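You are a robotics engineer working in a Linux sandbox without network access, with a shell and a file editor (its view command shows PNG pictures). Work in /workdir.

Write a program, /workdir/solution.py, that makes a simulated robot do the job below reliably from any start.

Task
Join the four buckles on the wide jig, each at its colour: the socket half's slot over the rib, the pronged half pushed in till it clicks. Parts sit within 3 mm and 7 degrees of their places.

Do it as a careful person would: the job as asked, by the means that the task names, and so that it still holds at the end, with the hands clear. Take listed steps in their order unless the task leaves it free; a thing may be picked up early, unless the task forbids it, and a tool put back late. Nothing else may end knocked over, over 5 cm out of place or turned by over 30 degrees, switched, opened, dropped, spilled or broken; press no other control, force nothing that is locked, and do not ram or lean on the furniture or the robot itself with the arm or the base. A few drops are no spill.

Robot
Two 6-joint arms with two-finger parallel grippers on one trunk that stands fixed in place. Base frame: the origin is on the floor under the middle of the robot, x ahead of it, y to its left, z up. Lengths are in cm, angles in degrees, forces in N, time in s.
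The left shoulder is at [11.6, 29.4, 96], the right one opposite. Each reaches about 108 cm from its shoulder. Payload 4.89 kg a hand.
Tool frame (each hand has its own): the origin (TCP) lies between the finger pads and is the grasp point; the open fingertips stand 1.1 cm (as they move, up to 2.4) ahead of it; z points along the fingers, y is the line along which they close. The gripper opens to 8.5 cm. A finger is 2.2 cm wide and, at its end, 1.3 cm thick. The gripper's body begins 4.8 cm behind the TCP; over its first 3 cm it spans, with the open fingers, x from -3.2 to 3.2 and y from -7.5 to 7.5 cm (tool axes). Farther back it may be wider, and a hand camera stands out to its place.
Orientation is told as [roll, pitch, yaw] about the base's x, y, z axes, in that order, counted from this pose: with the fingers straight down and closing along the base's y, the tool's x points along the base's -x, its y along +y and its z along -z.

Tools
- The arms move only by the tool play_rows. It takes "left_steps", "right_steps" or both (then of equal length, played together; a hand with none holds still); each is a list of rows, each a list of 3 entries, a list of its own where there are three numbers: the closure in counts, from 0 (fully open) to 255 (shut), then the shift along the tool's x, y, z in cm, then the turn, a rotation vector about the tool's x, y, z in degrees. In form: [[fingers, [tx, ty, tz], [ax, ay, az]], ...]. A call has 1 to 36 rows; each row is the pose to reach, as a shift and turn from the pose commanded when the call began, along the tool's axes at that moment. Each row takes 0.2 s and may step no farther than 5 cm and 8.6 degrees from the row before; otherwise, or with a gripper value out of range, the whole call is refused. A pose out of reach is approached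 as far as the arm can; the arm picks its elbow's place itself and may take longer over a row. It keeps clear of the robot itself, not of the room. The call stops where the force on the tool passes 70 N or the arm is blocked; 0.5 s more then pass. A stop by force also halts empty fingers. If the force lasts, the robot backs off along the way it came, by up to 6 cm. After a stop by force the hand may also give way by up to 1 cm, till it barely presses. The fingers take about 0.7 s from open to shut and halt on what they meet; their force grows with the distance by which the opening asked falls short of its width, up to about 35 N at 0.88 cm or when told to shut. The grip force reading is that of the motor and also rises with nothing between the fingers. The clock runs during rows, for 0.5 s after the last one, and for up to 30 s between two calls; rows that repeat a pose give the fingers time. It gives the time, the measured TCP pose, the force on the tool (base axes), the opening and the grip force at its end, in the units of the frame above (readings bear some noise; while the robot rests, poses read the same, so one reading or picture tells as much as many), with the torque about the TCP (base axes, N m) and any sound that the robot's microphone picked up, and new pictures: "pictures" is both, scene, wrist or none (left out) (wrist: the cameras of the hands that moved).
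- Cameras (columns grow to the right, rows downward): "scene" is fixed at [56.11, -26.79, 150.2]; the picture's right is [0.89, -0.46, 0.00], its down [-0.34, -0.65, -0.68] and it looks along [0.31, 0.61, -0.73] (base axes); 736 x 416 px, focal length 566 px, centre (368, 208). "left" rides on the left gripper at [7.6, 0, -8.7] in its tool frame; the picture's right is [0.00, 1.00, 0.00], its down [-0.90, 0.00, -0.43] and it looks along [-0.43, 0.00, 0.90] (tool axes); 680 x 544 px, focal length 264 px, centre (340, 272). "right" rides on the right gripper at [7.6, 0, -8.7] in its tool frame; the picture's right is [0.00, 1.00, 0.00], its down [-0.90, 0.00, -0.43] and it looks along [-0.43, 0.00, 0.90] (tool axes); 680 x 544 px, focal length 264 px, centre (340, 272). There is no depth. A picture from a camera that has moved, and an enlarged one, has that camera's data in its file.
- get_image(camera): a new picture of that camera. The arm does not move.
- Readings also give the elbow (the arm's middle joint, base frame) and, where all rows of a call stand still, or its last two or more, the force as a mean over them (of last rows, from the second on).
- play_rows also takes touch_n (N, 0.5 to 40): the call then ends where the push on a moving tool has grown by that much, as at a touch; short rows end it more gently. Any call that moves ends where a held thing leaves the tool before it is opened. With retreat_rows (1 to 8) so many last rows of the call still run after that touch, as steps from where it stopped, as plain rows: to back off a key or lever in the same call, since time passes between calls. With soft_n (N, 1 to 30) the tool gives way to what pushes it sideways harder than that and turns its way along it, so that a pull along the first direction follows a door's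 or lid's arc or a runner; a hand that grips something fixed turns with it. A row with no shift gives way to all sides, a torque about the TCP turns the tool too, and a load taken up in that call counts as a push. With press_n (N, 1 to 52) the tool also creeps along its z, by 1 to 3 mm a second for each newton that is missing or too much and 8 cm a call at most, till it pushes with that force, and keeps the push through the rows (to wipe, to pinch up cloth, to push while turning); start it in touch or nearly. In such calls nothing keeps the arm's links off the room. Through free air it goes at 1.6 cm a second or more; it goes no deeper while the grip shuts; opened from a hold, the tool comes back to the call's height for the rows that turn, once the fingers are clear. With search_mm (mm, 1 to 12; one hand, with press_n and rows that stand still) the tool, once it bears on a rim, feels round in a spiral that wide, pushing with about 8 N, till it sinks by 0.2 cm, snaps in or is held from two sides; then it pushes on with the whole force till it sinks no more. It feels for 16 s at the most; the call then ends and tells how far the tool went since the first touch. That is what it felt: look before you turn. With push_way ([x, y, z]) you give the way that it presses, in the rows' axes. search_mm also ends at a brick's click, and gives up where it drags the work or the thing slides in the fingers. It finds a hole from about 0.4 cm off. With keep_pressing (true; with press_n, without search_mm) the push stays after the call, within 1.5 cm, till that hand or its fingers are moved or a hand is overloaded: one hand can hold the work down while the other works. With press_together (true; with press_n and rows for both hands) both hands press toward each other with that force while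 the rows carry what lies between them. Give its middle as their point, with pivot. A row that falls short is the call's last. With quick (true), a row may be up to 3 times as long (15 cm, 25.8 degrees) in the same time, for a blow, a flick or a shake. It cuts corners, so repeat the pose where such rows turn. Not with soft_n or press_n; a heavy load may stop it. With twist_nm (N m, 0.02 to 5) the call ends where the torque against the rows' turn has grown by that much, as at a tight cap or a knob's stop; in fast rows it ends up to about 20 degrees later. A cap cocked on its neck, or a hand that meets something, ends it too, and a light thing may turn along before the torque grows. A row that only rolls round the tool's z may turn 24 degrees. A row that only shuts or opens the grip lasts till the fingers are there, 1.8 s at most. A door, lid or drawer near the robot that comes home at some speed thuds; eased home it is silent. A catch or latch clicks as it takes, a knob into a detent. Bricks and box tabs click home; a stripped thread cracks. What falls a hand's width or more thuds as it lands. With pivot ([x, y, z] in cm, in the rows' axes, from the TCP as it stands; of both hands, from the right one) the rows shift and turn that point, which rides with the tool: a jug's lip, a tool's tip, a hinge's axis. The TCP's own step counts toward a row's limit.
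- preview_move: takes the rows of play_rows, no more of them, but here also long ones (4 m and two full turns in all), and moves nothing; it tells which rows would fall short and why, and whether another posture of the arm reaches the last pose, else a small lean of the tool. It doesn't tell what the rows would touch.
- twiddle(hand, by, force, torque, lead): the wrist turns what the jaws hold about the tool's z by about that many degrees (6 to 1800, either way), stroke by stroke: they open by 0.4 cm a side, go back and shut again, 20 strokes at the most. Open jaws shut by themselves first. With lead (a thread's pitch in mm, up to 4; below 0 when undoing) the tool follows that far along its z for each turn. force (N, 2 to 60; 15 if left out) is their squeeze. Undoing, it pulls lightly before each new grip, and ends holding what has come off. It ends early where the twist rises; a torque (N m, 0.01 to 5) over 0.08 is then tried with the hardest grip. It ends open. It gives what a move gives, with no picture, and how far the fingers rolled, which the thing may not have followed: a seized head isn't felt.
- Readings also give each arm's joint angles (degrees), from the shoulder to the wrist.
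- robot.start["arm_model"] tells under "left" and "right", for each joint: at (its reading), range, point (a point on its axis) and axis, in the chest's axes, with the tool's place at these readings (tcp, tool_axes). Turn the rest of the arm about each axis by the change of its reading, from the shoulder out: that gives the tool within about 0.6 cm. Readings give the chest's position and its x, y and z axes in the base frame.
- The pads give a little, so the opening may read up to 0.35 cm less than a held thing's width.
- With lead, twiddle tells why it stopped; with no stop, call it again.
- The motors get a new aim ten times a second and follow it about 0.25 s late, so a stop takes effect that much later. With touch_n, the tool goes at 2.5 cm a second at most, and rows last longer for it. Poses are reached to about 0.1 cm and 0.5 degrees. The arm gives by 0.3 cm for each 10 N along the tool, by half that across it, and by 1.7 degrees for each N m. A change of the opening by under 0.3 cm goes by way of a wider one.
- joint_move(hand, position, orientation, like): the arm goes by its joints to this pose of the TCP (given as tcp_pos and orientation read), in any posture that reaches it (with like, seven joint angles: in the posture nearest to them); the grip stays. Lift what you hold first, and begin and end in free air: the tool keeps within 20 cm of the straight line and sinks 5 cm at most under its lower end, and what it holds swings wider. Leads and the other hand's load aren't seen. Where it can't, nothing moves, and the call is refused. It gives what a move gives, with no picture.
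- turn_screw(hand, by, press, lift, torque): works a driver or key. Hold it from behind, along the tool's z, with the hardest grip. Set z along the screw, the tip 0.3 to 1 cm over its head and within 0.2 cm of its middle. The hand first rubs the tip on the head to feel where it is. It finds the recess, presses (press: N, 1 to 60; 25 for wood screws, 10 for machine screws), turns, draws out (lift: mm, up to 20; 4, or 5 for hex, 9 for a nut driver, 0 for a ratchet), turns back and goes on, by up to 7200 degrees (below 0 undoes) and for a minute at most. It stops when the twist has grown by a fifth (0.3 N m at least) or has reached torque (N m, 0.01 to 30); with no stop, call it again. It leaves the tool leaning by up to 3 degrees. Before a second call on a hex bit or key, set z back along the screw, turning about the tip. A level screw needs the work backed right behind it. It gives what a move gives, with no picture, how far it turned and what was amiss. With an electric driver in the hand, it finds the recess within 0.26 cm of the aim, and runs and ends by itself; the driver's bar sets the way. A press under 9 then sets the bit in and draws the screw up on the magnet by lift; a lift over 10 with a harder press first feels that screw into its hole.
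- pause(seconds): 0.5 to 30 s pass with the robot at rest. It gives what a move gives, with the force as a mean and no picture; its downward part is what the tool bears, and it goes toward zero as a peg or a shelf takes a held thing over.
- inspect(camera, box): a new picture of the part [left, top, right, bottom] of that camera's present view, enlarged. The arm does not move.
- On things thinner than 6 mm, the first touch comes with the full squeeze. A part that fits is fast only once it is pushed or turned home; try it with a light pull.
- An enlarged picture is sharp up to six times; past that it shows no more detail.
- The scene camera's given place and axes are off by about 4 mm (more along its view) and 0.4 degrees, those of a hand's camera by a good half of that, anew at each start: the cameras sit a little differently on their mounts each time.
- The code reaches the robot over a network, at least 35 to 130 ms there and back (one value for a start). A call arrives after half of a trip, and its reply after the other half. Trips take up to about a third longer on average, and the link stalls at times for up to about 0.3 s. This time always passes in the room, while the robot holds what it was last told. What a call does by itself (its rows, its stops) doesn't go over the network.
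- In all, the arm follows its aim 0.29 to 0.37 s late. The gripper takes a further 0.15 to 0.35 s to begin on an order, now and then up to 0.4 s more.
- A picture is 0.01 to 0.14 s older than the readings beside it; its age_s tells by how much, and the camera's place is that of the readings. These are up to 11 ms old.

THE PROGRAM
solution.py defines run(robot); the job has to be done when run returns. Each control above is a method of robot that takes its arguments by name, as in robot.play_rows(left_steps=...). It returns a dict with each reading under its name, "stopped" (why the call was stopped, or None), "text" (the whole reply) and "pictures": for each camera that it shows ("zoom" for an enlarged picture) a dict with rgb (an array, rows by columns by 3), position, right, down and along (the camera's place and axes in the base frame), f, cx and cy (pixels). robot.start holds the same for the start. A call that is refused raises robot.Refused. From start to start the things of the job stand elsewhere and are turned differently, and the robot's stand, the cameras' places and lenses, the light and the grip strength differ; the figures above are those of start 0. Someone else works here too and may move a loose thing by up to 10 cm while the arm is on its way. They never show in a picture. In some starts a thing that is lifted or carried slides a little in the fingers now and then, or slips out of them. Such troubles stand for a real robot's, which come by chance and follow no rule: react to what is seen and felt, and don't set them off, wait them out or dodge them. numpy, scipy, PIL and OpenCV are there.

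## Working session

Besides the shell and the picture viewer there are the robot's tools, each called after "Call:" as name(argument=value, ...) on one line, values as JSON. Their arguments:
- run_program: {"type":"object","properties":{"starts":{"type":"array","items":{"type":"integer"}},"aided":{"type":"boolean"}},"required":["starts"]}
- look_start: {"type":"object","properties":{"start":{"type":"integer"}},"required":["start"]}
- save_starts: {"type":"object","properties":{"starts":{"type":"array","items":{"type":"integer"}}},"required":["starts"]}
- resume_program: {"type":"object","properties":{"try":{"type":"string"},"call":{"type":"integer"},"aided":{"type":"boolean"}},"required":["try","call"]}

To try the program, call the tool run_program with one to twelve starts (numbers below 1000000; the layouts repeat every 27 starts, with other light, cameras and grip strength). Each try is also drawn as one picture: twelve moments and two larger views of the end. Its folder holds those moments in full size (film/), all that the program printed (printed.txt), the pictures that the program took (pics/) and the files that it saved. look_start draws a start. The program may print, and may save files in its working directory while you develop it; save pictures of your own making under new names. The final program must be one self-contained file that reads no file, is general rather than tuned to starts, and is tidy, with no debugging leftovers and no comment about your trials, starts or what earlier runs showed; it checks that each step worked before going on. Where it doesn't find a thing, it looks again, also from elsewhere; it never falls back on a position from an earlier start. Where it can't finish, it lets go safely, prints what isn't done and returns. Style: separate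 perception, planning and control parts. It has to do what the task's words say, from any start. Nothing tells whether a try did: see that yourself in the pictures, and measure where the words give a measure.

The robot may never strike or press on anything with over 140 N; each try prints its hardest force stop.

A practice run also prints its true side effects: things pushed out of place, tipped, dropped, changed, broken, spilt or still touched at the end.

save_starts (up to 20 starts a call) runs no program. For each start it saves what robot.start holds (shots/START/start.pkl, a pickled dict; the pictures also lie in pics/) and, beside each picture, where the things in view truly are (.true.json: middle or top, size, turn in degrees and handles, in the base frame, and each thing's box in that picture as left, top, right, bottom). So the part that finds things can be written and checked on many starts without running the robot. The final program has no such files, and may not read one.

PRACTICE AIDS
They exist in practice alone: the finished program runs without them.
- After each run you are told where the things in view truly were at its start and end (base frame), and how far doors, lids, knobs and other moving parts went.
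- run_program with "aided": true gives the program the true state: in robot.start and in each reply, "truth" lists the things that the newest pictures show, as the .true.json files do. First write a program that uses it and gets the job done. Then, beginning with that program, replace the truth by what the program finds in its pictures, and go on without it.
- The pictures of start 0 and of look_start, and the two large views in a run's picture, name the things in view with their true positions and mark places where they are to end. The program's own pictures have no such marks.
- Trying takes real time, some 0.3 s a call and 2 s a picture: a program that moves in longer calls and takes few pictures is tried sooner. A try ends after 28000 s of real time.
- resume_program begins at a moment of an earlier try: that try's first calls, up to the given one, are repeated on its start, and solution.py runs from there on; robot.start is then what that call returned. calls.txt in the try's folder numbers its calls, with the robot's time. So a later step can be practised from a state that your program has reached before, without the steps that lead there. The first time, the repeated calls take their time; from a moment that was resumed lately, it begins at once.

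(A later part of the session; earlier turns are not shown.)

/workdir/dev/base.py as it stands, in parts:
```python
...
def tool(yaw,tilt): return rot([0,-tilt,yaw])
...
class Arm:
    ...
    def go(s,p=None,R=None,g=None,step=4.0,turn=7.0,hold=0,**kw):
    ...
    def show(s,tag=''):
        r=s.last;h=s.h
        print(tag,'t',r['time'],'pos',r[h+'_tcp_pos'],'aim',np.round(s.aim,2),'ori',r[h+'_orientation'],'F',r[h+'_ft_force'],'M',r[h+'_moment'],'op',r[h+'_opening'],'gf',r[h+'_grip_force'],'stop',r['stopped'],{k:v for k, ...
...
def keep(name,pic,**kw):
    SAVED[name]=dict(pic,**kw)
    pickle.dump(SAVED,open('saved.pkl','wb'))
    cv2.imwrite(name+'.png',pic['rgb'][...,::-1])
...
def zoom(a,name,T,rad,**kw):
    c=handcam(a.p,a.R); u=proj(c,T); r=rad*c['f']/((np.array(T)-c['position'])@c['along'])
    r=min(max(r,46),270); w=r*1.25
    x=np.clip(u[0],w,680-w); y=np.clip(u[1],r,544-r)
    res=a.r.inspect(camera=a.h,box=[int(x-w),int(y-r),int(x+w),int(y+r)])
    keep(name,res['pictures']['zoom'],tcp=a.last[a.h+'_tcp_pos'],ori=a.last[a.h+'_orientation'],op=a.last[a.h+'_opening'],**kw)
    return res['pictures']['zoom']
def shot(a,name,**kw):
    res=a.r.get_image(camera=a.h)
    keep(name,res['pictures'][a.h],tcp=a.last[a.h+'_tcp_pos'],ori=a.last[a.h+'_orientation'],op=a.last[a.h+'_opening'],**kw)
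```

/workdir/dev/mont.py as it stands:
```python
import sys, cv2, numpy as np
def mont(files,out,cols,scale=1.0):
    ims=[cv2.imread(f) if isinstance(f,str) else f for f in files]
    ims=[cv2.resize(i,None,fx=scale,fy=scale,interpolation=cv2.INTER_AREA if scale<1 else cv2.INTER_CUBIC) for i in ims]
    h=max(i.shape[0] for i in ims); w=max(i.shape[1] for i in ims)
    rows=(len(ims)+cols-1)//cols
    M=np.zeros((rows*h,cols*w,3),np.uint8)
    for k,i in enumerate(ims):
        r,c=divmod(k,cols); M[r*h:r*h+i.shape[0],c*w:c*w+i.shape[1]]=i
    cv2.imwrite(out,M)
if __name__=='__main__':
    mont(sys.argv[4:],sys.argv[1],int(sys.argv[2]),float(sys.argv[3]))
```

View /workdir/dev/m1.png

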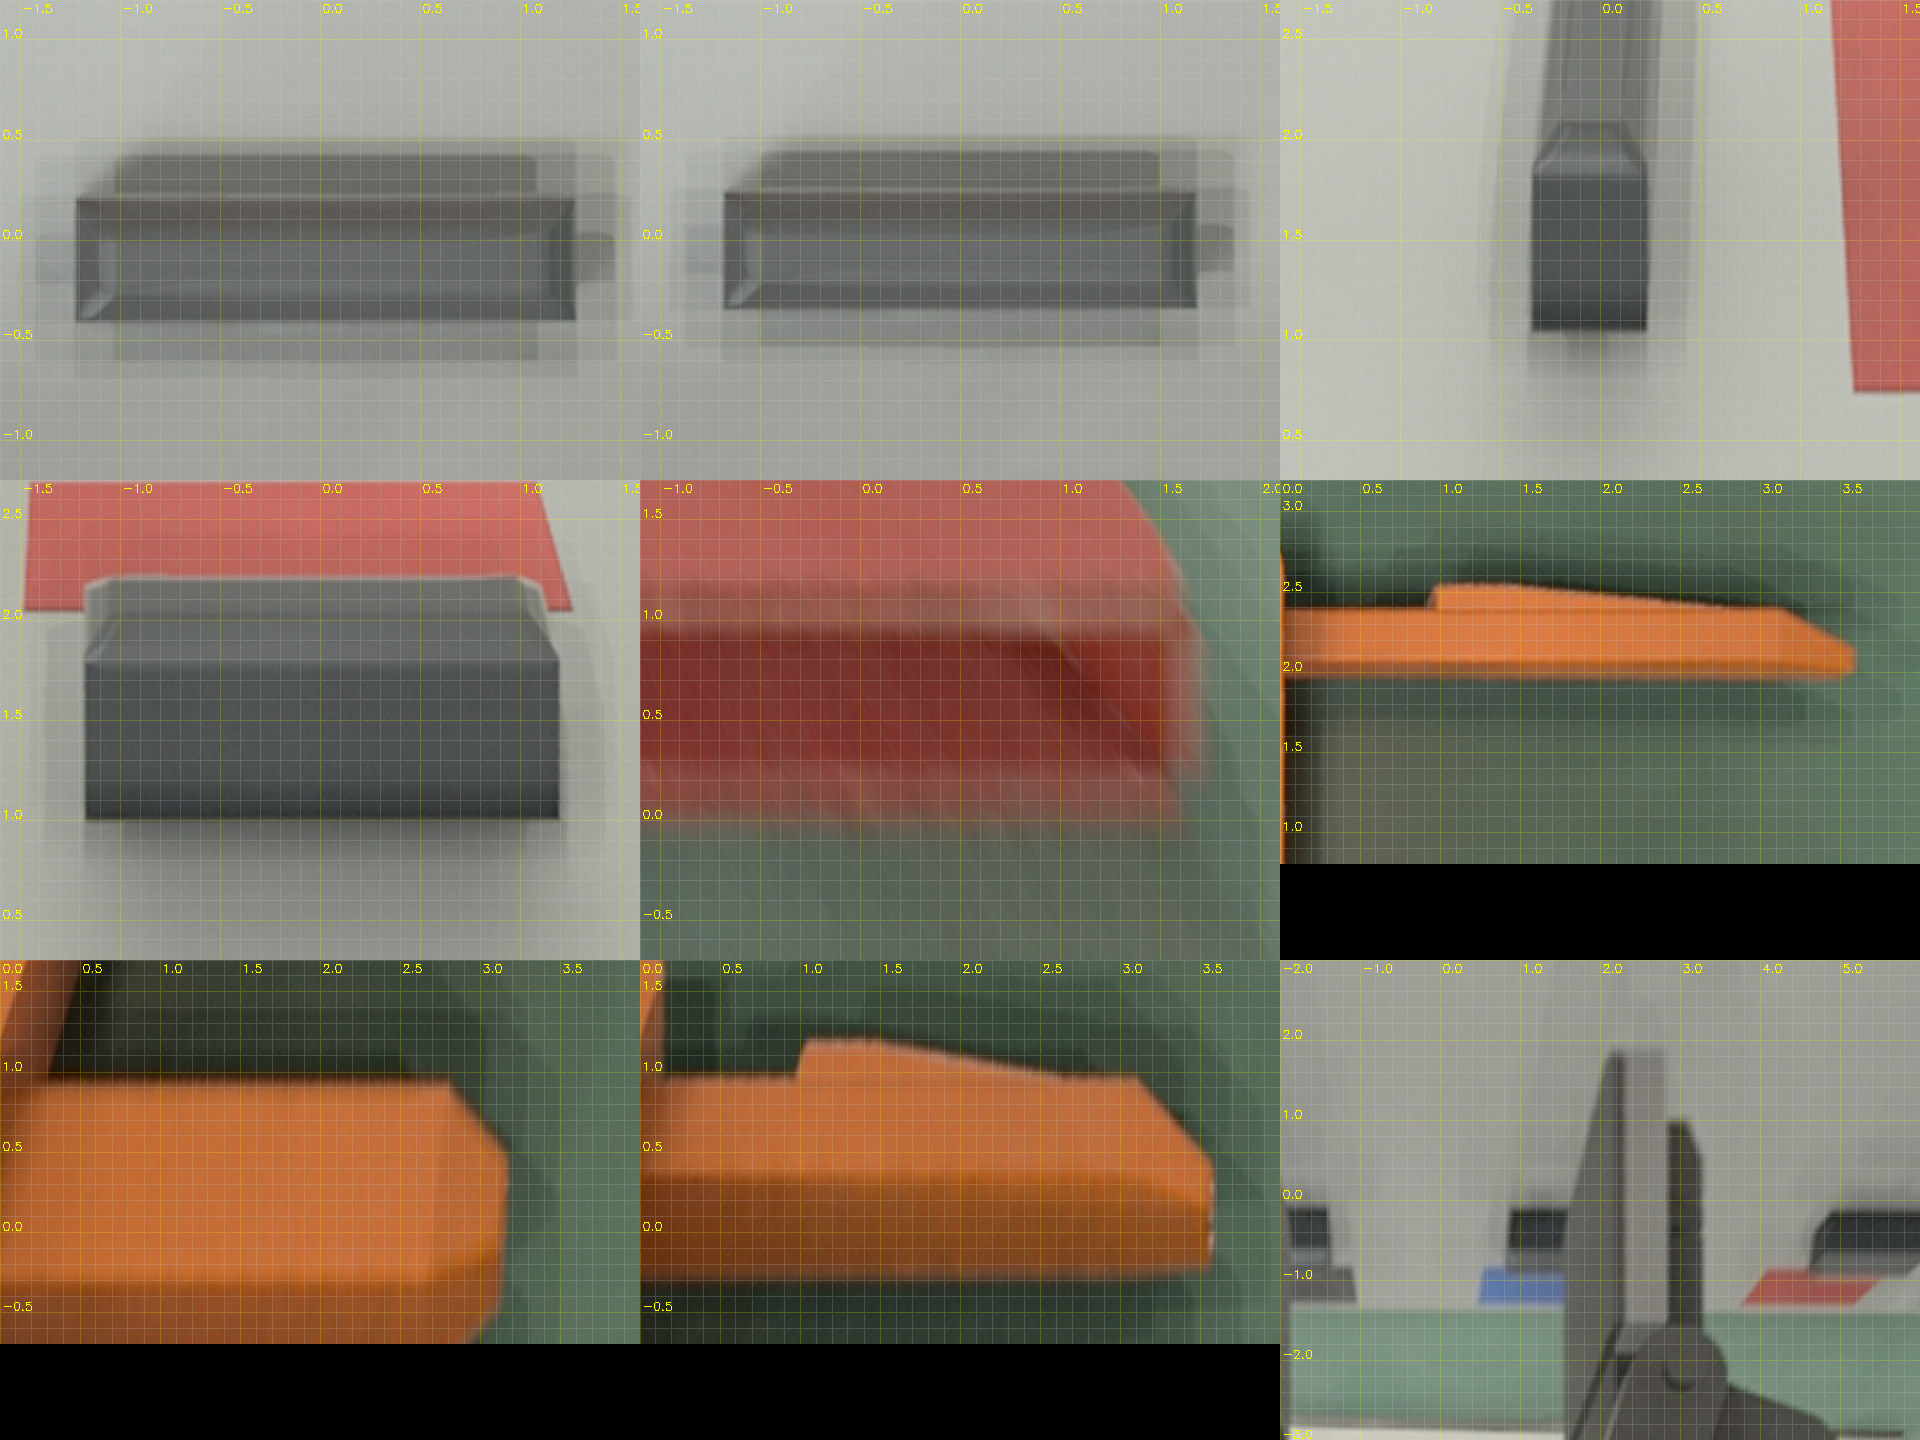

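```bash
cd /workdir; cat > dev/e4.py <<'E'
def Rz(a): return Rot.from_euler('z',a,degrees=True).as_matrix()
def counts(op): return int(np.clip(np.interp(op,[0,2.5,4.55,6.53,8.52],[255,180,120,60,0]),0,255))
def run(robot):
    a=Arm(robot,'right'); b=Arm(robot,'left')
    b.go([42,3,102]); b.show('left')
    a.go([62,-35,95])
    O=np.array([87.02,-48.25,74.]); JR=Rz(-45); O=O+JR@[-.055,0,0]
    J=lambda x,y,z: O+JR@[x,y,z]
    def fine(p,R):
        a.go(p,R)
        for k in range(2):
            if np.linalg.norm(a.p-p)>.06: a.go(p,R)
    a.go(J(-7,0,8),tool(-45,0))
    for op,tilt in((8.5,0),(6.5,0),(5.4,0),(3.4,0),(0.5,0),(4.5,20)):
        a.go(J(-7,0,4.2),tool(-45,tilt),g=counts(op),hold=3)
        a.go(J(-7,0,1.8),step=.06*1.2,touch_n=2); a.show(f'touch {op} {tilt}')
        r=robot.pause(seconds=.5); print(r['right_ft_force'],r['right_tcp_pos'])
        a.go(J(-7,0,4.2))
    r=robot.inspect(camera='scene',box=[200,50,500,220]); keep('arm',r['pictures']['zoom'])
    r=robot.get_image(camera='scene'); keep('scene',r['pictures']['scene'])
    a.go(J(-12,0,8),tool(45,0)); 
    def grasp(c,yaw,x,W,tilt):
        R=tool(yaw+180,-tilt); tip=2.4-1.3*(W/8.5)**2
        corner=np.array([c[0],c[1],74.25])+Rz(yaw)@[x,0,0]
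        p=corner-R@[-1.1,0,tip]
        a.go(p+[0,0,4],R,g=counts(W+1.3)); fine(p+[0,0,4],R); zoom(a,f'pre{W}{x}',corner,4.5)
        a.go(p+[0,0,.6],R); fine(p,R); a.show('at')
        a.go(g=255,hold=1); a.show('closed'); p0,R0_=a.p.copy(),a.R.copy()
        a.go(a.p+[0,0,3]); a.show('lifted')
        Rp=Rz(yaw); return R0_.T@(np.array([c[0],c[1],74.])-p0),R0_.T@Rp
    def at(held,pos):
        R=JR@held[1].T; return pos-R@held[0],R
    held=grasp([79.45,-36.3],-44.29,-.6,5.4,30)
    fine(*at(held,J(0,-11,2.6))); a.show('hover'); zoom(a,'hover_s',J(-2,-11,3.8),4.5); shot(a,'hover_s_full')
    a.go(*at(held,J(0,-11,.8)),step=.1,touch_n=6); a.show('down'); print(a.last['text'])
    a.go(g=counts(6.4),hold=3); a.show('open'); a.go(a.p+[0,0,4]); zoom(a,'placed_s',J(-2,-11,2),4.5)
    held=grasp([65.02,-31.85],-51.66,-1.7,5.4,30)
    fine(*at(held,J(-8.5,-11,2.))); a.show('hover'); zoom(a,'hover_p',J(-7,-11,3),5.5); shot(a,'hover_p_full')
    a.go(*at(held,J(-8.5,-11,.95)),step=.08,touch_n=3); a.show('down')
    for x in np.arange(-8,-4.1,.3):
        a.go(a.p+JR@[x+8.5-(0 if x==-8 else x+8.2),0,0],step=.15); a.show(f'push {x:.1f} {(JR.T@(a.p+a.R@held[0]-O)).round(2)}')
        if 'click' in a.last['text']: print(a.last['text'],a.last.keys()); break
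        if np.linalg.norm(a.last['right_ft_force'])>45: break
    zoom(a,'pushed',J(-4,-11,2),5.5)
    a.go(a.p+JR@[-.5,0,0],step=.08,touch_n=6); a.show('pull')
    a.go(g=counts(6.4),hold=3); a.show('open'); a.go(a.p+[0,0,4]); zoom(a,'done',J(-3,-11,2),5.5)
E
cat dev/base.py dev/e4.py > solution.py
```

```text
(no output)
```

Call:
run_program(starts=[14])

```text
start 14: the program ran to its end; ended at 116 s after 78 calls; force stops 0; side effects: none; picture: runs/007_start14/film.png
truly, at the start (base frame, cm): buckle socket half middle [71.3, -39.8, 74.6], turned -111.0 degrees; buckle socket half middle [82.9, -27.0, 74.6], turned -122.0 degrees; buckle socket half middle [65.4, -49.1, 74.6], turned -133.0 degrees; buckle socket half middle [78.2, -34.9, 74.6], turned -134.0 degrees; buckle prong half middle [70.8, -26.9, 74.6], turned -107.0 degrees; buckle prong half middle [56.7, -40.6, 74.6], turned -124.0 degrees; buckle prong half middle [90.9, -21.6, 74.6], turned -121.0 degrees; buckle prong half middle [65.4, -32.1, 74.6], turned -142.0 degrees; large lock plunger middle [42.2, -61.6, 76.1], turned -135.0 degrees; large lock plunger middle [36.9, -66.9, 76.1], turned -135.0 degrees; large lock shell middle [48.6, -68.0, 76.4], turned -135.0 degrees; large lock spring middle [40.0, -70.0, 75.7], turned -135.0 degrees; lock parts board middle [40.0, -70.0, 75.6], turned -135.0 degrees; large lock shell middle [43.3, -73.3, 76.4], turned -135.0 degrees; large lock plunger middle [31.6, -72.2, 76.1], turned -135.0 degrees; large lock spring middle [34.7, -75.3, 75.7], turned -135.0 degrees
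truly, at the end (base frame, cm): buckle socket half middle [71.3, -39.8, 74.6], turned -111.0 degrees; buckle socket half middle [82.9, -27.0, 74.6], turned -122.0 degrees; buckle socket half middle [65.4, -49.1, 74.6], turned -133.0 degrees; buckle socket half middle [78.0, -54.6, 75.6], turned -135.0 degrees; buckle prong half middle [70.8, -26.9, 74.6], turned -107.0 degrees; buckle prong half middle [56.7, -40.6, 74.6], turned -124.0 degrees; buckle prong half middle [90.9, -21.6, 74.6], turned -121.0 degrees; buckle prong half middle [76.3, -52.9, 75.6], turned -135.0 degrees; leaflet middle [100.6, -62.1, 87.3], turned -137.0 degrees; large lock shell middle [48.6, -68.0, 76.4], turned -135.0 degrees; large lock plunger middle [42.2, -61.6, 76.1], turned -135.0 degrees; large lock shell middle [43.3, -73.3, 76.4], turned -135.0 degrees; lock parts board middle [40.0, -70.0, 75.6], turned -135.0 degrees; large lock plunger middle [36.9, -66.9, 76.1], turned -135.0 degrees; leaflet middle [62.7, -92.7, 87.3], turned -135.0 degrees
 77.49] ori [-0.5, 29.9, 134.7] F [0.8, 0.2, -0.5] M [0.0, 0.01, 0.02] op 5.41 gf 29.8 stop None {}
push -7.1 [ -7.09 -10.89   1.02] t 99.7 pos [73.08, -49.73, 77.46] aim [ 73.07 -49.81  77.47] ori [-0.5, 29.9, 134.7] F [0.1, -0.9, -0.9] M [-0.02, 0.03, -0.03] op 5.41 gf 29.7 stop None {}
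push -6.8 [ -6.84 -10.88   1.03] t 100.8 pos [73.27, -49.9, 77.47] aim [ 73.29 -49.94  77.46] ori [-0.5, 29.9, 134.7] F [0.7, 0.4, -0.5] M [-0.05, -0.04, 0.03] op 5.41 gf 29.3 stop None {}
push -6.5 [ -6.52 -10.9    1.02] t 102.0 pos [73.48, -50.14, 77.46] aim [ 73.48 -50.11  77.47] ori [-0.5, 29.9, 134.7] F [-0.8, -0.9, 0.0] M [0.03, 0.04, -0.02] op 5.41 gf 29.6 stop None {}
push -6.2 [ -6.18 -10.9    1.01] t 103.1 pos [73.72, -50.38, 77.45] aim [ 73.69 -50.35  77.46] ori [-0.5, 29.9, 134.7] F [-0.4, 0.3, 0.3] M [0.03, 0.0, 0.03] op 5.41 gf 29.2 stop None {}
push -5.9 [ -5.85 -10.85   1.  ] t 104.2 pos [73.99, -50.58, 77.44] aim [ 73.93 -50.59  77.45] ori [-0.5, 29.9, 134.7] F [-0.4, -0.1, 0.4] M [0.01, -0.01, 0.01] op 5.41 gf 29.7 stop None {}
push -5.6 [ -5.6  -10.86   1.01] t 105.3 pos [74.16, -50.76, 77.45] aim [ 74.2  -50.79  77.44] ori [-0.5, 29.9, 134.7] F [-0.7, 0.0, -0.2] M [0.04, 0.0, -0.01] op 5.41 gf 29.6 stop None {}
push -5.3 [ -5.3  -10.88   1.02] t 106.4 pos [74.36, -50.99, 77.46] aim [ 74.37 -50.97  77.45] ori [-0.5, 29.9, 134.7] F [-1.0, 0.0, -0.3] M [-0.01, 0.0, -0.03] op 5.41 gf 29.8 stop None {}
push -5.0 [ -5.01 -10.89   1.04] t 107.5 pos [74.56, -51.2, 77.48] aim [ 74.57 -51.2   77.46] ori [-0.5, 29.9, 134.7] F [-0.6, 0.1, 0.0] M [0.04, -0.01, -0.01] op 5.41 gf 29.4 stop None {}
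push -4.7 [ -4.69 -10.91   1.02] t 108.6 pos [74.77, -51.44, 77.46] aim [ 74.77 -51.41  77.48] ori [-0.5, 29.9, 134.7] F [0.6, 0.6, 0.2] M [0.01, 0.02, 0.03] op 5.41 gf 30.1 stop None {}
push -4.4 [ -4.55 -10.93   1.02] t 109.7 pos [74.86, -51.56, 77.46] aim [ 74.98 -51.65  77.46] ori [-0.5, 29.7, 134.7] F [-3.2, 2.3, -0.3] M [0.05, 0.07, 0.01] op 5.41 gf 29.0 stop None {}
push -4.1 [ -4.54 -10.92   1.04] t 110.8 pos [74.88, -51.57, 77.49] aim [ 75.07 -51.77  77.46] ori [-0.5, 29.3, 134.8] F [-10.1, 7.7, -0.1] M [0.16, 0.15, -0.14] op 5.41 gf 30.1 stop None {}
pull t 113.1 pos [74.87, -51.54, 77.44] aim [ 74.53 -51.22  77.49] ori [-0.5, 29.9, 134.7] F [0.2, -0.6, 0.3] M [0.03, 0.04, -0.03] op 5.41 gf 29.5 stop None {}
open t 115.0 pos [74.83, -51.45, 77.47] aim [ 74.87 -51.54  77.44] ori [-0.5, 29.9, 134.8] F [0.0, 0.2, 0.3] M [0.02, 0.0, -0.01] op 6.42 gf 0.1 stop None {}
```

```bash
cd /workdir; grep -v "^push -[567]" runs/007_start14/printed.txt | cut -c1-210 | grep -v "^left_\|^chest\|^right_[jeo]"; cd runs/007_start14;  python3 ../../dev/mont.py ../../dev/m1.png 4 0.7 pre5.4-0.6.png hover_s.png placed_s.png hover_p.png hover_p_full.png pushed.png done.png scene.png
```

```text
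left t 1.8 pos [41.93, 2.95, 102.01] aim [ 42.   3. 102.] ori [-0.1, -0.1, 0.0] F [-0.1, -0.4, -0.4] M [0.01, 0.01, 0.02] op 8.53 gf 0.0 stop None {}
STOP stopped in row 32 (right hand): the force on the tool changed by as much as was asked; the commanded pose now lies on the row's line, as far along as the tool got
touch 8.5 0 t 14.6 pos [82.07, -43.29, 76.07] aim [ 82.03 -43.26  75.8 ] ori [0.0, 0.1, -44.9] F [0.3, 0.3, 0.3] M [-0.05, 0.03, 0.02] op 8.52 gf 0.6 stop stopped in row 32 (right hand): the force on the tool c
[-0.5, -1.1, 0.9] [82.07, -43.3, 76.08]
STOP stopped in row 23 (right hand): the force on the tool changed by as much as was asked; the commanded pose now lies on the row's line, as far along as the tool got
touch 6.5 0 t 23.3 pos [82.02, -43.27, 76.77] aim [ 82.03 -43.26  75.8 ] ori [0.0, 0.1, -44.9] F [-0.3, 0.0, 0.0] M [-0.01, 0.0, -0.01] op 6.52 gf 0.2 stop stopped in row 23 (right hand): the force on the tool 
[-0.8, 0.3, 0.4] [82.03, -43.27, 76.77]
STOP stopped in row 20 (right hand): the force on the tool changed by as much as was asked; the commanded pose now lies on the row's line, as far along as the tool got
touch 5.4 0 t 31.3 pos [82.02, -43.35, 77.02] aim [ 82.03 -43.26  75.8 ] ori [-0.1, -0.4, -45.4] F [0.4, 0.2, 0.0] M [-0.01, 0.01, -0.04] op 5.44 gf 0.0 stop stopped in row 20 (right hand): the force on the too
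[0.3, -0.2, 0.2] [82.02, -43.34, 77.02]
STOP stopped in row 14 (right hand): the force on the tool changed by as much as was asked; the commanded pose now lies on the row's line, as far along as the tool got
touch 3.4 0 t 38.2 pos [82.1, -43.31, 77.31] aim [ 82.03 -43.26  75.8 ] ori [0.1, 0.1, -44.9] F [0.8, 0.1, 0.2] M [0.01, 0.03, 0.0] op 3.43 gf 0.1 stop stopped in row 14 (right hand): the force on the tool chan
[0.9, -0.2, -0.6] [82.1, -43.31, 77.32]
STOP stopped in row 14 (right hand): the force on the tool changed by as much as was asked; the commanded pose now lies on the row's line, as far along as the tool got
touch 0.5 0 t 45.0 pos [82.07, -43.18, 77.42] aim [ 82.03 -43.26  75.8 ] ori [-0.3, 0.3, -44.9] F [0.5, -0.4, 0.1] M [0.02, 0.0, -0.01] op 0.43 gf 0.0 stop stopped in row 14 (right hand): the force on the tool 
[0.0, -0.1, -0.5] [82.07, -43.17, 77.42]
STOP stopped in row 13 (right hand): the force on the tool changed by as much as was asked; the commanded pose now lies on the row's line, as far along as the tool got
touch 4.5 20 t 52.1 pos [82.04, -43.26, 77.43] aim [ 82.03 -43.26  75.8 ] ori [0.1, -20.2, -45.3] F [-0.3, -0.2, -0.4] M [-0.01, 0.03, 0.03] op 4.45 gf 0.2 stop stopped in row 13 (right hand): the force on the 
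[-0.4, -0.7, 0.6] [82.05, -43.26, 77.44]
at t 64.3 pos [79.01, -35.91, 76.44] aim [ 79.03 -35.89  76.42] ori [0.0, 30.1, 135.9] F [0.3, -0.3, 0.7] M [0.0, -0.02, 0.0] op 6.77 gf 0.1 stop None {}
closed t 66.6 pos [79.0, -35.92, 76.44] aim [ 79.01 -35.91  76.44] ori [0.0, 30.2, 135.9] F [-0.3, 0.0, -0.3] M [-0.01, 0.01, 0.05] op 5.39 gf 29.9 stop None {}
lifted t 67.5 pos [78.99, -35.94, 79.38] aim [ 79.   -35.92  79.44] ori [0.0, 30.1, 135.9] F [-0.1, 0.7, 0.0] M [-0.06, -0.03, 0.02] op 5.39 gf 29.7 stop None {}
hover t 71.1 pos [78.72, -55.58, 79.11] aim [ 78.76 -55.6   79.04] ori [0.0, 30.2, 135.4] F [0.7, 0.6, -0.3] M [0.02, 0.0, 0.01] op 5.39 gf 30.0 stop None {}
down t 75.8 pos [78.84, -55.57, 77.43] aim [ 78.76 -55.6   77.24] ori [-0.1, 30.2, 134.9] F [-1.0, 0.6, 3.8] M [0.04, 0.08, 0.01] op 5.39 gf 30.2 stop None {}
time: 75.8
right_tcp_pos: [78.84, -55.57, 77.43]
right_ft_force: [-1.0, 0.6, 3.8]
right_moment: [0.04, 0.08, 0.01]
right_grip_force: 30.2
right joints allow a turn about the tool's z of: [330.0, -20.0]
open t 78.1 pos [78.83, -55.57, 77.43] aim [ 78.84 -55.57  77.43] ori [-0.1, 30.2, 134.9] F [-0.1, 0.2, -0.5] M [-0.06, 0.03, 0.03] op 6.45 gf 0.1 stop None {}
at t 85.2 pos [63.99, -30.56, 76.45] aim [ 63.97 -30.53  76.42] ori [-0.2, 29.7, 128.3] F [-0.4, -0.2, -0.3] M [0.0, -0.01, 0.07] op 6.77 gf 0.0 stop None {}
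closed t 87.3 pos [63.99, -30.55, 76.44] aim [ 63.99 -30.56  76.45] ori [-0.2, 29.8, 128.3] F [0.8, 0.1, 0.1] M [0.02, 0.0, -0.02] op 5.41 gf 29.4 stop None {}
lifted t 88.2 pos [63.98, -30.49, 79.45] aim [ 63.99 -30.55  79.44] ori [-0.2, 29.7, 128.4] F [0.0, 1.1, -0.8] M [-0.04, 0.01, 0.03] op 5.41 gf 29.4 stop None {}
hover t 91.1 pos [71.98, -48.85, 78.44] aim [ 72.02 -48.81  78.44] ori [0.0, 29.7, 135.0] F [-0.1, 0.8, -0.8] M [0.01, 0.01, 0.0] op 5.41 gf 29.8 stop None {}
down t 94.8 pos [72.05, -48.74, 77.55] aim [ 72.02 -48.81  77.39] ori [-0.5, 29.9, 134.7] F [-0.1, 0.1, -0.1] M [-0.01, 0.0, 0.02] op 5.41 gf 29.7 stop None {}
push -8.0 [ -7.98 -10.92   1.1 ] t 96.3 pos [72.44, -49.12, 77.54] aim [ 72.4  -49.09  77.55] ori [-0.5, 29.9, 134.7] F [0.2, -0.2, -0.3] M [-0.02, -0.02, -0.02] op 5.41 gf 29.3 stop None {}
push -4.7 [ -4.69 -10.91   1.02] t 108.6 pos [74.77, -51.44, 77.46] aim [ 74.77 -51.41  77.48] ori [-0.5, 29.9, 134.7] F [0.6, 0.6, 0.2] M [0.01, 0.02, 0.03] op 5.41 gf 30.1 stop None {}
push -4.4 [ -4.55 -10.93   1.02] t 109.7 pos [74.86, -51.56, 77.46] aim [ 74.98 -51.65  77.46] ori [-0.5, 29.7, 134.7] F [-3.2, 2.3, -0.3] M [0.05, 0.07, 0.01] op 5.41 gf 29.0 stop None {}
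push -4.1 [ -4.54 -10.92   1.04] t 110.8 pos [74.88, -51.57, 77.49] aim [ 75.07 -51.77  77.46] ori [-0.5, 29.3, 134.8] F [-10.1, 7.7, -0.1] M [0.16, 0.15, -0.14] op 5.41 gf 30.1 stop None {}
pull t 113.1 pos [74.87, -51.54, 77.44] aim [ 74.53 -51.22  77.49] ori [-0.5, 29.9, 134.7] F [0.2, -0.6, 0.3] M [0.03, 0.04, -0.03] op 5.41 gf 29.5 stop None {}
open t 115.0 pos [74.83, -51.45, 77.47] aim [ 74.87 -51.54  77.44] ori [-0.5, 29.9, 134.8] F [0.0, 0.2, 0.3] M [0.02, 0.0, -0.01] op 6.42 gf 0.1 stop None {}
```

View /workdir/dev/m1.png

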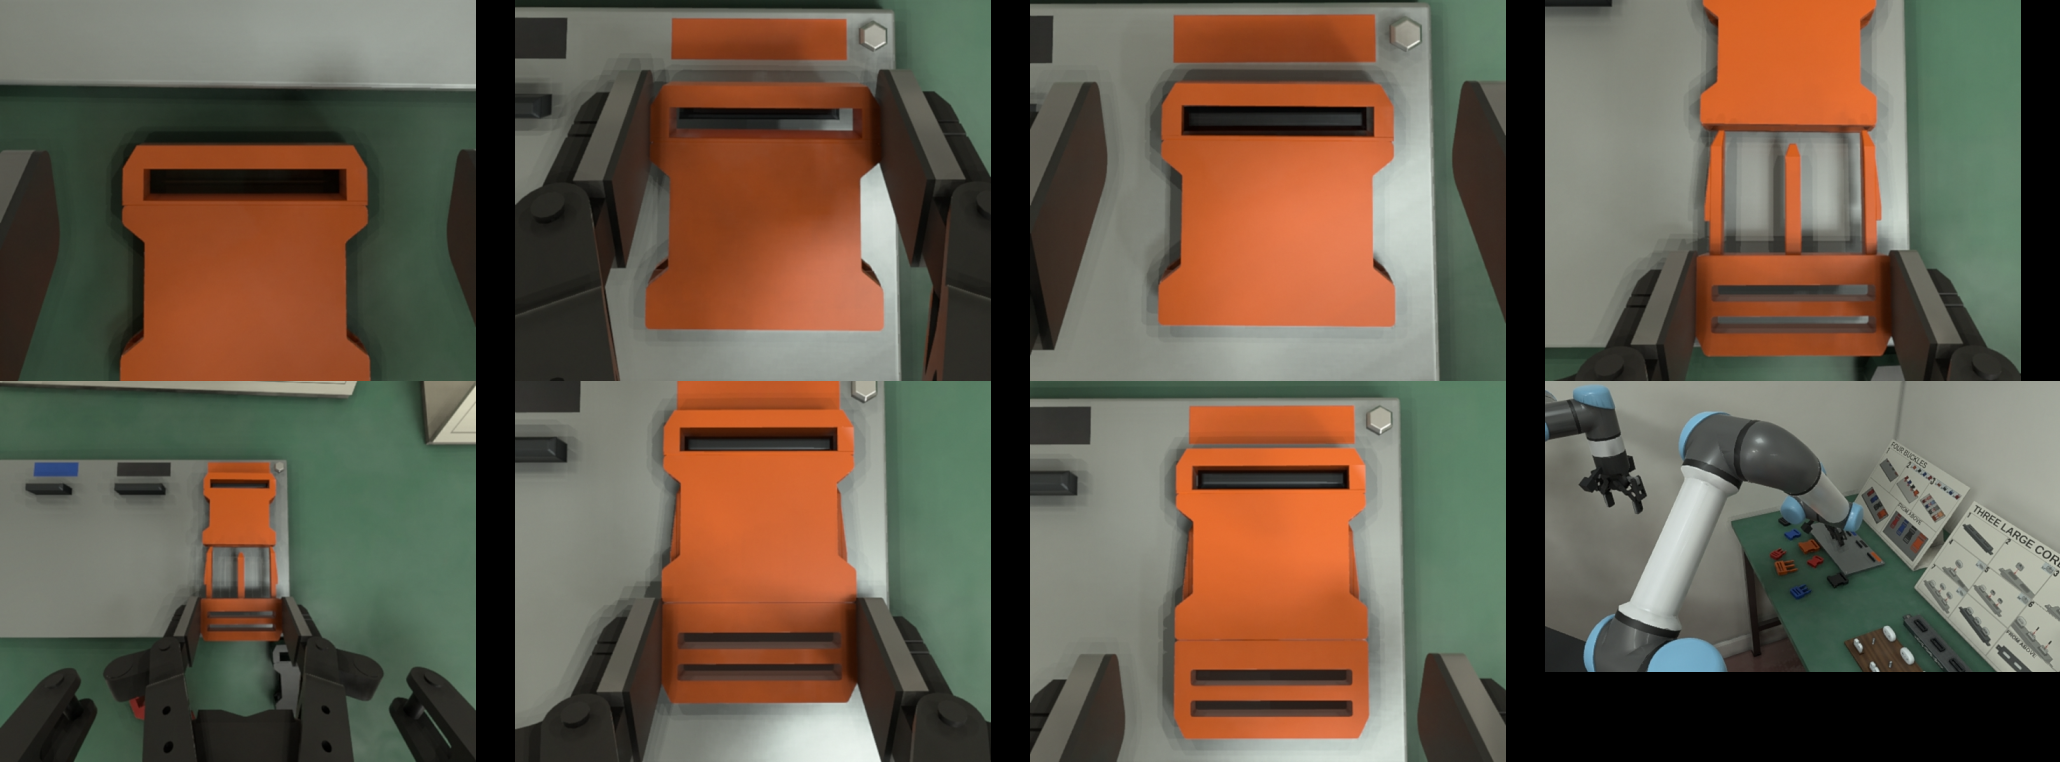

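```bash
cd /workdir; tail -26 runs/007_start14/calls.txt | tr '\n' ';'; cat > dev/e5.py <<'E'
def Rz(a): return Rot.from_euler('z',a,degrees=True).as_matrix()
def run(robot):
    a=Arm(robot,'right'); a.g=255
    JR=Rz(-45)
    known=set(robot.start)
    def rep(tag):
        a.show(tag); print([l for l in a.last['text'].split('\n') if not l.startswith(('left','right','chest','time'))],set(a.last)-known)
    print(a.p)
    for k in range(9):
        a.go(a.p+JR@[.15,0,0],hold=2); rep(f'push{k}')
        if np.linalg.norm(a.last['right_ft_force'])>20: break
    for k in range(9):
        a.go(a.p+JR@[-.15,0,0],hold=2); rep(f'pull{k}')
        if np.array(a.last['right_ft_force'])@JR[:,0]>12: break
    zoom(a,'pulled',a.p+JR@[3,0,-1.5],5.5)
E
cat dev/base.py dev/e5.py > solution.py
```

```text
53 87.3 s play_rows;54 88.2 s play_rows;55 90.2 s play_rows;56 91.1 s play_rows;57 91.2 s inspect;58 91.3 s get_image;59 94.8 s play_rows;60 96.3 s play_rows;61 97.4 s play_rows;62 98.6 s play_rows;63 99.7 s play_rows;64 100.8 s play_rows;65 102.0 s play_rows;66 103.1 s play_rows;67 104.2 s play_rows;68 105.3 s play_rows;69 106.4 s play_rows;70 107.5 s play_rows;71 108.6 s play_rows;72 109.7 s play_rows;73 110.8 s play_rows;74 110.9 s inspect;75 113.1 s play_rows;76 115.0 s play_rows;77 115.9 s play_rows;78 116.0 s inspect;
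```

Call:
resume_program(try="runs/007_start14", call=69)

```text
start 14: the program ran to its end; ended at 129 s after 19 calls; force stops 0; side effects: buckle orange prong is still touched; picture: runs/008_start14/film.png
truly, at the start (base frame, cm): buckle socket half middle [71.3, -39.8, 74.6], turned -111.0 degrees; buckle socket half middle [82.9, -27.0, 74.6], turned -122.0 degrees; buckle socket half middle [65.4, -49.1, 74.6], turned -133.0 degrees; buckle socket half middle [78.2, -34.9, 74.6], turned -134.0 degrees; buckle prong half middle [70.8, -26.9, 74.6], turned -107.0 degrees; buckle prong half middle [56.7, -40.6, 74.6], turned -124.0 degrees; buckle prong half middle [90.9, -21.6, 74.6], turned -121.0 degrees; buckle prong half middle [65.4, -32.1, 74.6], turned -142.0 degrees; large lock plunger middle [42.2, -61.6, 76.1], turned -135.0 degrees; large lock plunger middle [36.9, -66.9, 76.1], turned -135.0 degrees; large lock shell middle [48.6, -68.0, 76.4], turned -135.0 degrees; large lock spring middle [40.0, -70.0, 75.7], turned -135.0 degrees; lock parts board middle [40.0, -70.0, 75.6], turned -135.0 degrees; large lock shell middle [43.3, -73.3, 76.4], turned -135.0 degrees; large lock plunger middle [31.6, -72.2, 76.1], turned -135.0 degrees; large lock spring middle [34.7, -75.3, 75.7], turned -135.0 degrees
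truly, at the end (base frame, cm): buckle socket half middle [71.3, -39.8, 74.6], turned -111.0 degrees; buckle socket half middle [65.4, -49.1, 74.6], turned -133.0 degrees; buckle socket half middle [77.9, -54.6, 75.6], turned -135.0 degrees; buckle prong half middle [70.8, -26.9, 74.6], turned -107.0 degrees; buckle prong half middle [56.7, -40.6, 74.6], turned -124.0 degrees; buckle prong half middle [90.9, -21.6, 74.6], turned -121.0 degrees; buckle prong half middle [75.8, -52.4, 75.6], turned -135.0 degrees; leaflet middle [100.6, -62.1, 87.3], turned -137.0 degrees; large lock shell middle [48.6, -68.0, 76.4], turned -135.0 degrees; large lock plunger middle [42.2, -61.6, 76.1], turned -135.0 degrees; large lock shell middle [43.3, -73.3, 76.4], turned -135.0 degrees; lock parts board middle [40.0, -70.0, 75.6], turned -135.0 degrees; large lock plunger middle [36.9, -66.9, 76.1], turned -135.0 degrees; leaflet middle [62.7, -92.7, 87.3], turned -135.0 degrees
force', 'heard'}
push6 t 114.3 pos [74.88, -51.5, 77.51] aim [ 74.97 -51.61  77.5 ] ori [-0.4, 29.7, 134.8] F [-7.3, 5.3, 0.6] M [0.09, 0.09, -0.09] op 5.41 gf 29.8 stop None {}
[] {'right_mean force', 'left_mean force'}
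push7 t 115.6 pos [74.91, -51.49, 77.52] aim [ 74.99 -51.61  77.51] ori [-0.4, 29.6, 134.8] F [-11.6, 8.0, 1.1] M [0.08, 0.14, -0.13] op 5.41 gf 29.5 stop None {}
[] {'right_mean force', 'left_mean force'}
push8 t 116.9 pos [74.91, -51.49, 77.53] aim [ 75.02 -51.6   77.52] ori [-0.4, 29.5, 134.8] F [-12.8, 9.7, 2.1] M [0.13, 0.14, -0.2] op 5.41 gf 29.5 stop None {}
[] {'right_mean force', 'left_mean force'}
pull0 t 118.2 pos [74.9, -51.5, 77.52] aim [ 74.8  -51.38  77.53] ori [-0.4, 29.5, 134.9] F [-9.8, 8.3, 0.3] M [0.14, 0.2, -0.1] op 5.41 gf 29.9 stop None {}
[] {'right_mean force', 'left_mean force'}
pull1 t 119.5 pos [74.89, -51.49, 77.51] aim [ 74.79 -51.39  77.52] ori [-0.4, 29.6, 134.8] F [-7.8, 6.6, 0.5] M [0.13, 0.17, -0.08] op 5.41 gf 29.2 stop None {}
[] {'right_mean force', 'left_mean force'}
pull2 t 120.8 pos [74.89, -51.48, 77.5] aim [ 74.78 -51.38  77.51] ori [-0.4, 29.7, 134.8] F [-6.4, 3.3, 0.6] M [0.08, 0.11, -0.11] op 5.41 gf 29.3 stop None {}
[] {'right_mean force', 'left_mean force'}
pull3 t 122.2 pos [74.86, -51.48, 77.52] aim [ 74.78 -51.37  77.5 ] ori [-0.5, 30.0, 134.8] F [-0.8, -0.1, 0.2] M [0.04, -0.01, -0.05] op 5.41 gf 29.7 stop None {}
[] {'right_mean force', 'left_mean force'}
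pull4 t 123.5 pos [74.75, -51.45, 77.51] aim [ 74.75 -51.37  77.52] ori [-0.5, 30.1, 134.9] F [0.1, -0.4, -0.5] M [0.0, -0.01, -0.01] op 5.41 gf 29.9 stop None {}
[] {'right_mean force', 'left_mean force'}
pull5 t 124.8 pos [74.75, -51.44, 77.5] aim [ 74.64 -51.34  77.51] ori [-0.4, 30.1, 134.8] F [1.3, -2.6, -0.5] M [-0.01, 0.0, -0.06] op 5.41 gf 30.2 stop None {}
[] {'right_mean force', 'left_mean force'}
pull6 t 126.1 pos [74.74, -51.43, 77.51] aim [ 74.64 -51.33  77.5 ] ori [-0.5, 30.3, 134.8] F [7.3, -6.0, -1.1] M [-0.06, -0.02, -0.03] op 5.41 gf 29.7 stop None {}
[] {'right_mean force', 'left_mean force'}
pull7 t 127.4 pos [74.73, -51.42, 77.51] aim [ 74.63 -51.32  77.51] ori [-0.5, 30.5, 134.7] F [7.6, -7.8, -1.5] M [-0.15, -0.08, 0.0] op 5.41 gf 29.5 stop None {}
[] {'right_mean force', 'left_mean force'}
pull8 t 128.7 pos [74.33, -50.96, 77.54] aim [ 74.62 -51.31  77.51] ori [-0.5, 30.0, 134.9] F [0.3, 0.2, -0.7] M [-0.02, 0.0, -0.01] op 5.41 gf 30.2 stop None {}
['heard: pop'] {'right_mean force', 'left_mean force', 'heard'}
```

```bash
cd /workdir; head -15 runs/008_start14/printed.txt | cut -c1-200
```

```text
[ 74.31 -51.    77.5 ]
push0 t 106.5 pos [74.46, -51.09, 77.51] aim [ 74.42 -51.11  77.5 ] ori [-0.4, 30.0, 134.9] F [-0.4, 0.4, 0.3] M [-0.02, 0.0, -0.01] op 5.41 gf 29.7 stop None {}
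[] {'right_mean force', 'left_mean force'}
push1 t 107.8 pos [74.53, -51.26, 77.53] aim [ 74.57 -51.2   77.51] ori [-0.5, 30.0, 134.9] F [0.2, 0.5, 0.3] M [0.02, 0.01, -0.05] op 5.41 gf 29.4 stop None {}
[] {'right_mean force', 'left_mean force'}
push2 t 109.1 pos [74.67, -51.33, 77.52] aim [ 74.64 -51.37  77.53] ori [-0.4, 30.0, 134.9] F [0.1, -0.5, 0.1] M [0.02, 0.01, 0.0] op 5.41 gf 29.7 stop None {}
[] {'right_mean force', 'left_mean force'}
push3 t 110.4 pos [74.68, -51.41, 77.51] aim [ 74.78 -51.44  77.52] ori [-0.5, 30.0, 134.9] F [0.5, -0.5, 0.7] M [0.01, 0.0, 0.02] op 5.41 gf 29.6 stop None {}
[] {'right_mean force', 'left_mean force'}
push4 t 111.7 pos [74.78, -51.46, 77.51] aim [ 74.79 -51.52  77.51] ori [-0.4, 29.9, 134.9] F [-2.8, 2.9, 0.2] M [0.02, 0.09, -0.02] op 5.41 gf 28.8 stop None {}
[] {'right_mean force', 'left_mean force'}
push5 t 113.0 pos [74.86, -51.5, 77.5] aim [ 74.89 -51.57  77.51] ori [-0.4, 29.8, 134.8] F [-4.2, 3.0, 0.5] M [0.08, 0.11, -0.09] op 5.41 gf 29.4 stop None {}
['heard: snap'] {'right_mean force', 'left_mean force', 'heard'}
push6 t 114.3 pos [74.88, -51.5, 77.51] aim [ 74.97 -51.61  77.5 ] ori [-0.4, 29.7, 134.8] F [-7.3, 5.3, 0.6] M [0.09, 0.09, -0.09] op 5.41 gf 29.8 stop None {}
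[] {'right_mean force', 'left_mean force'}
```

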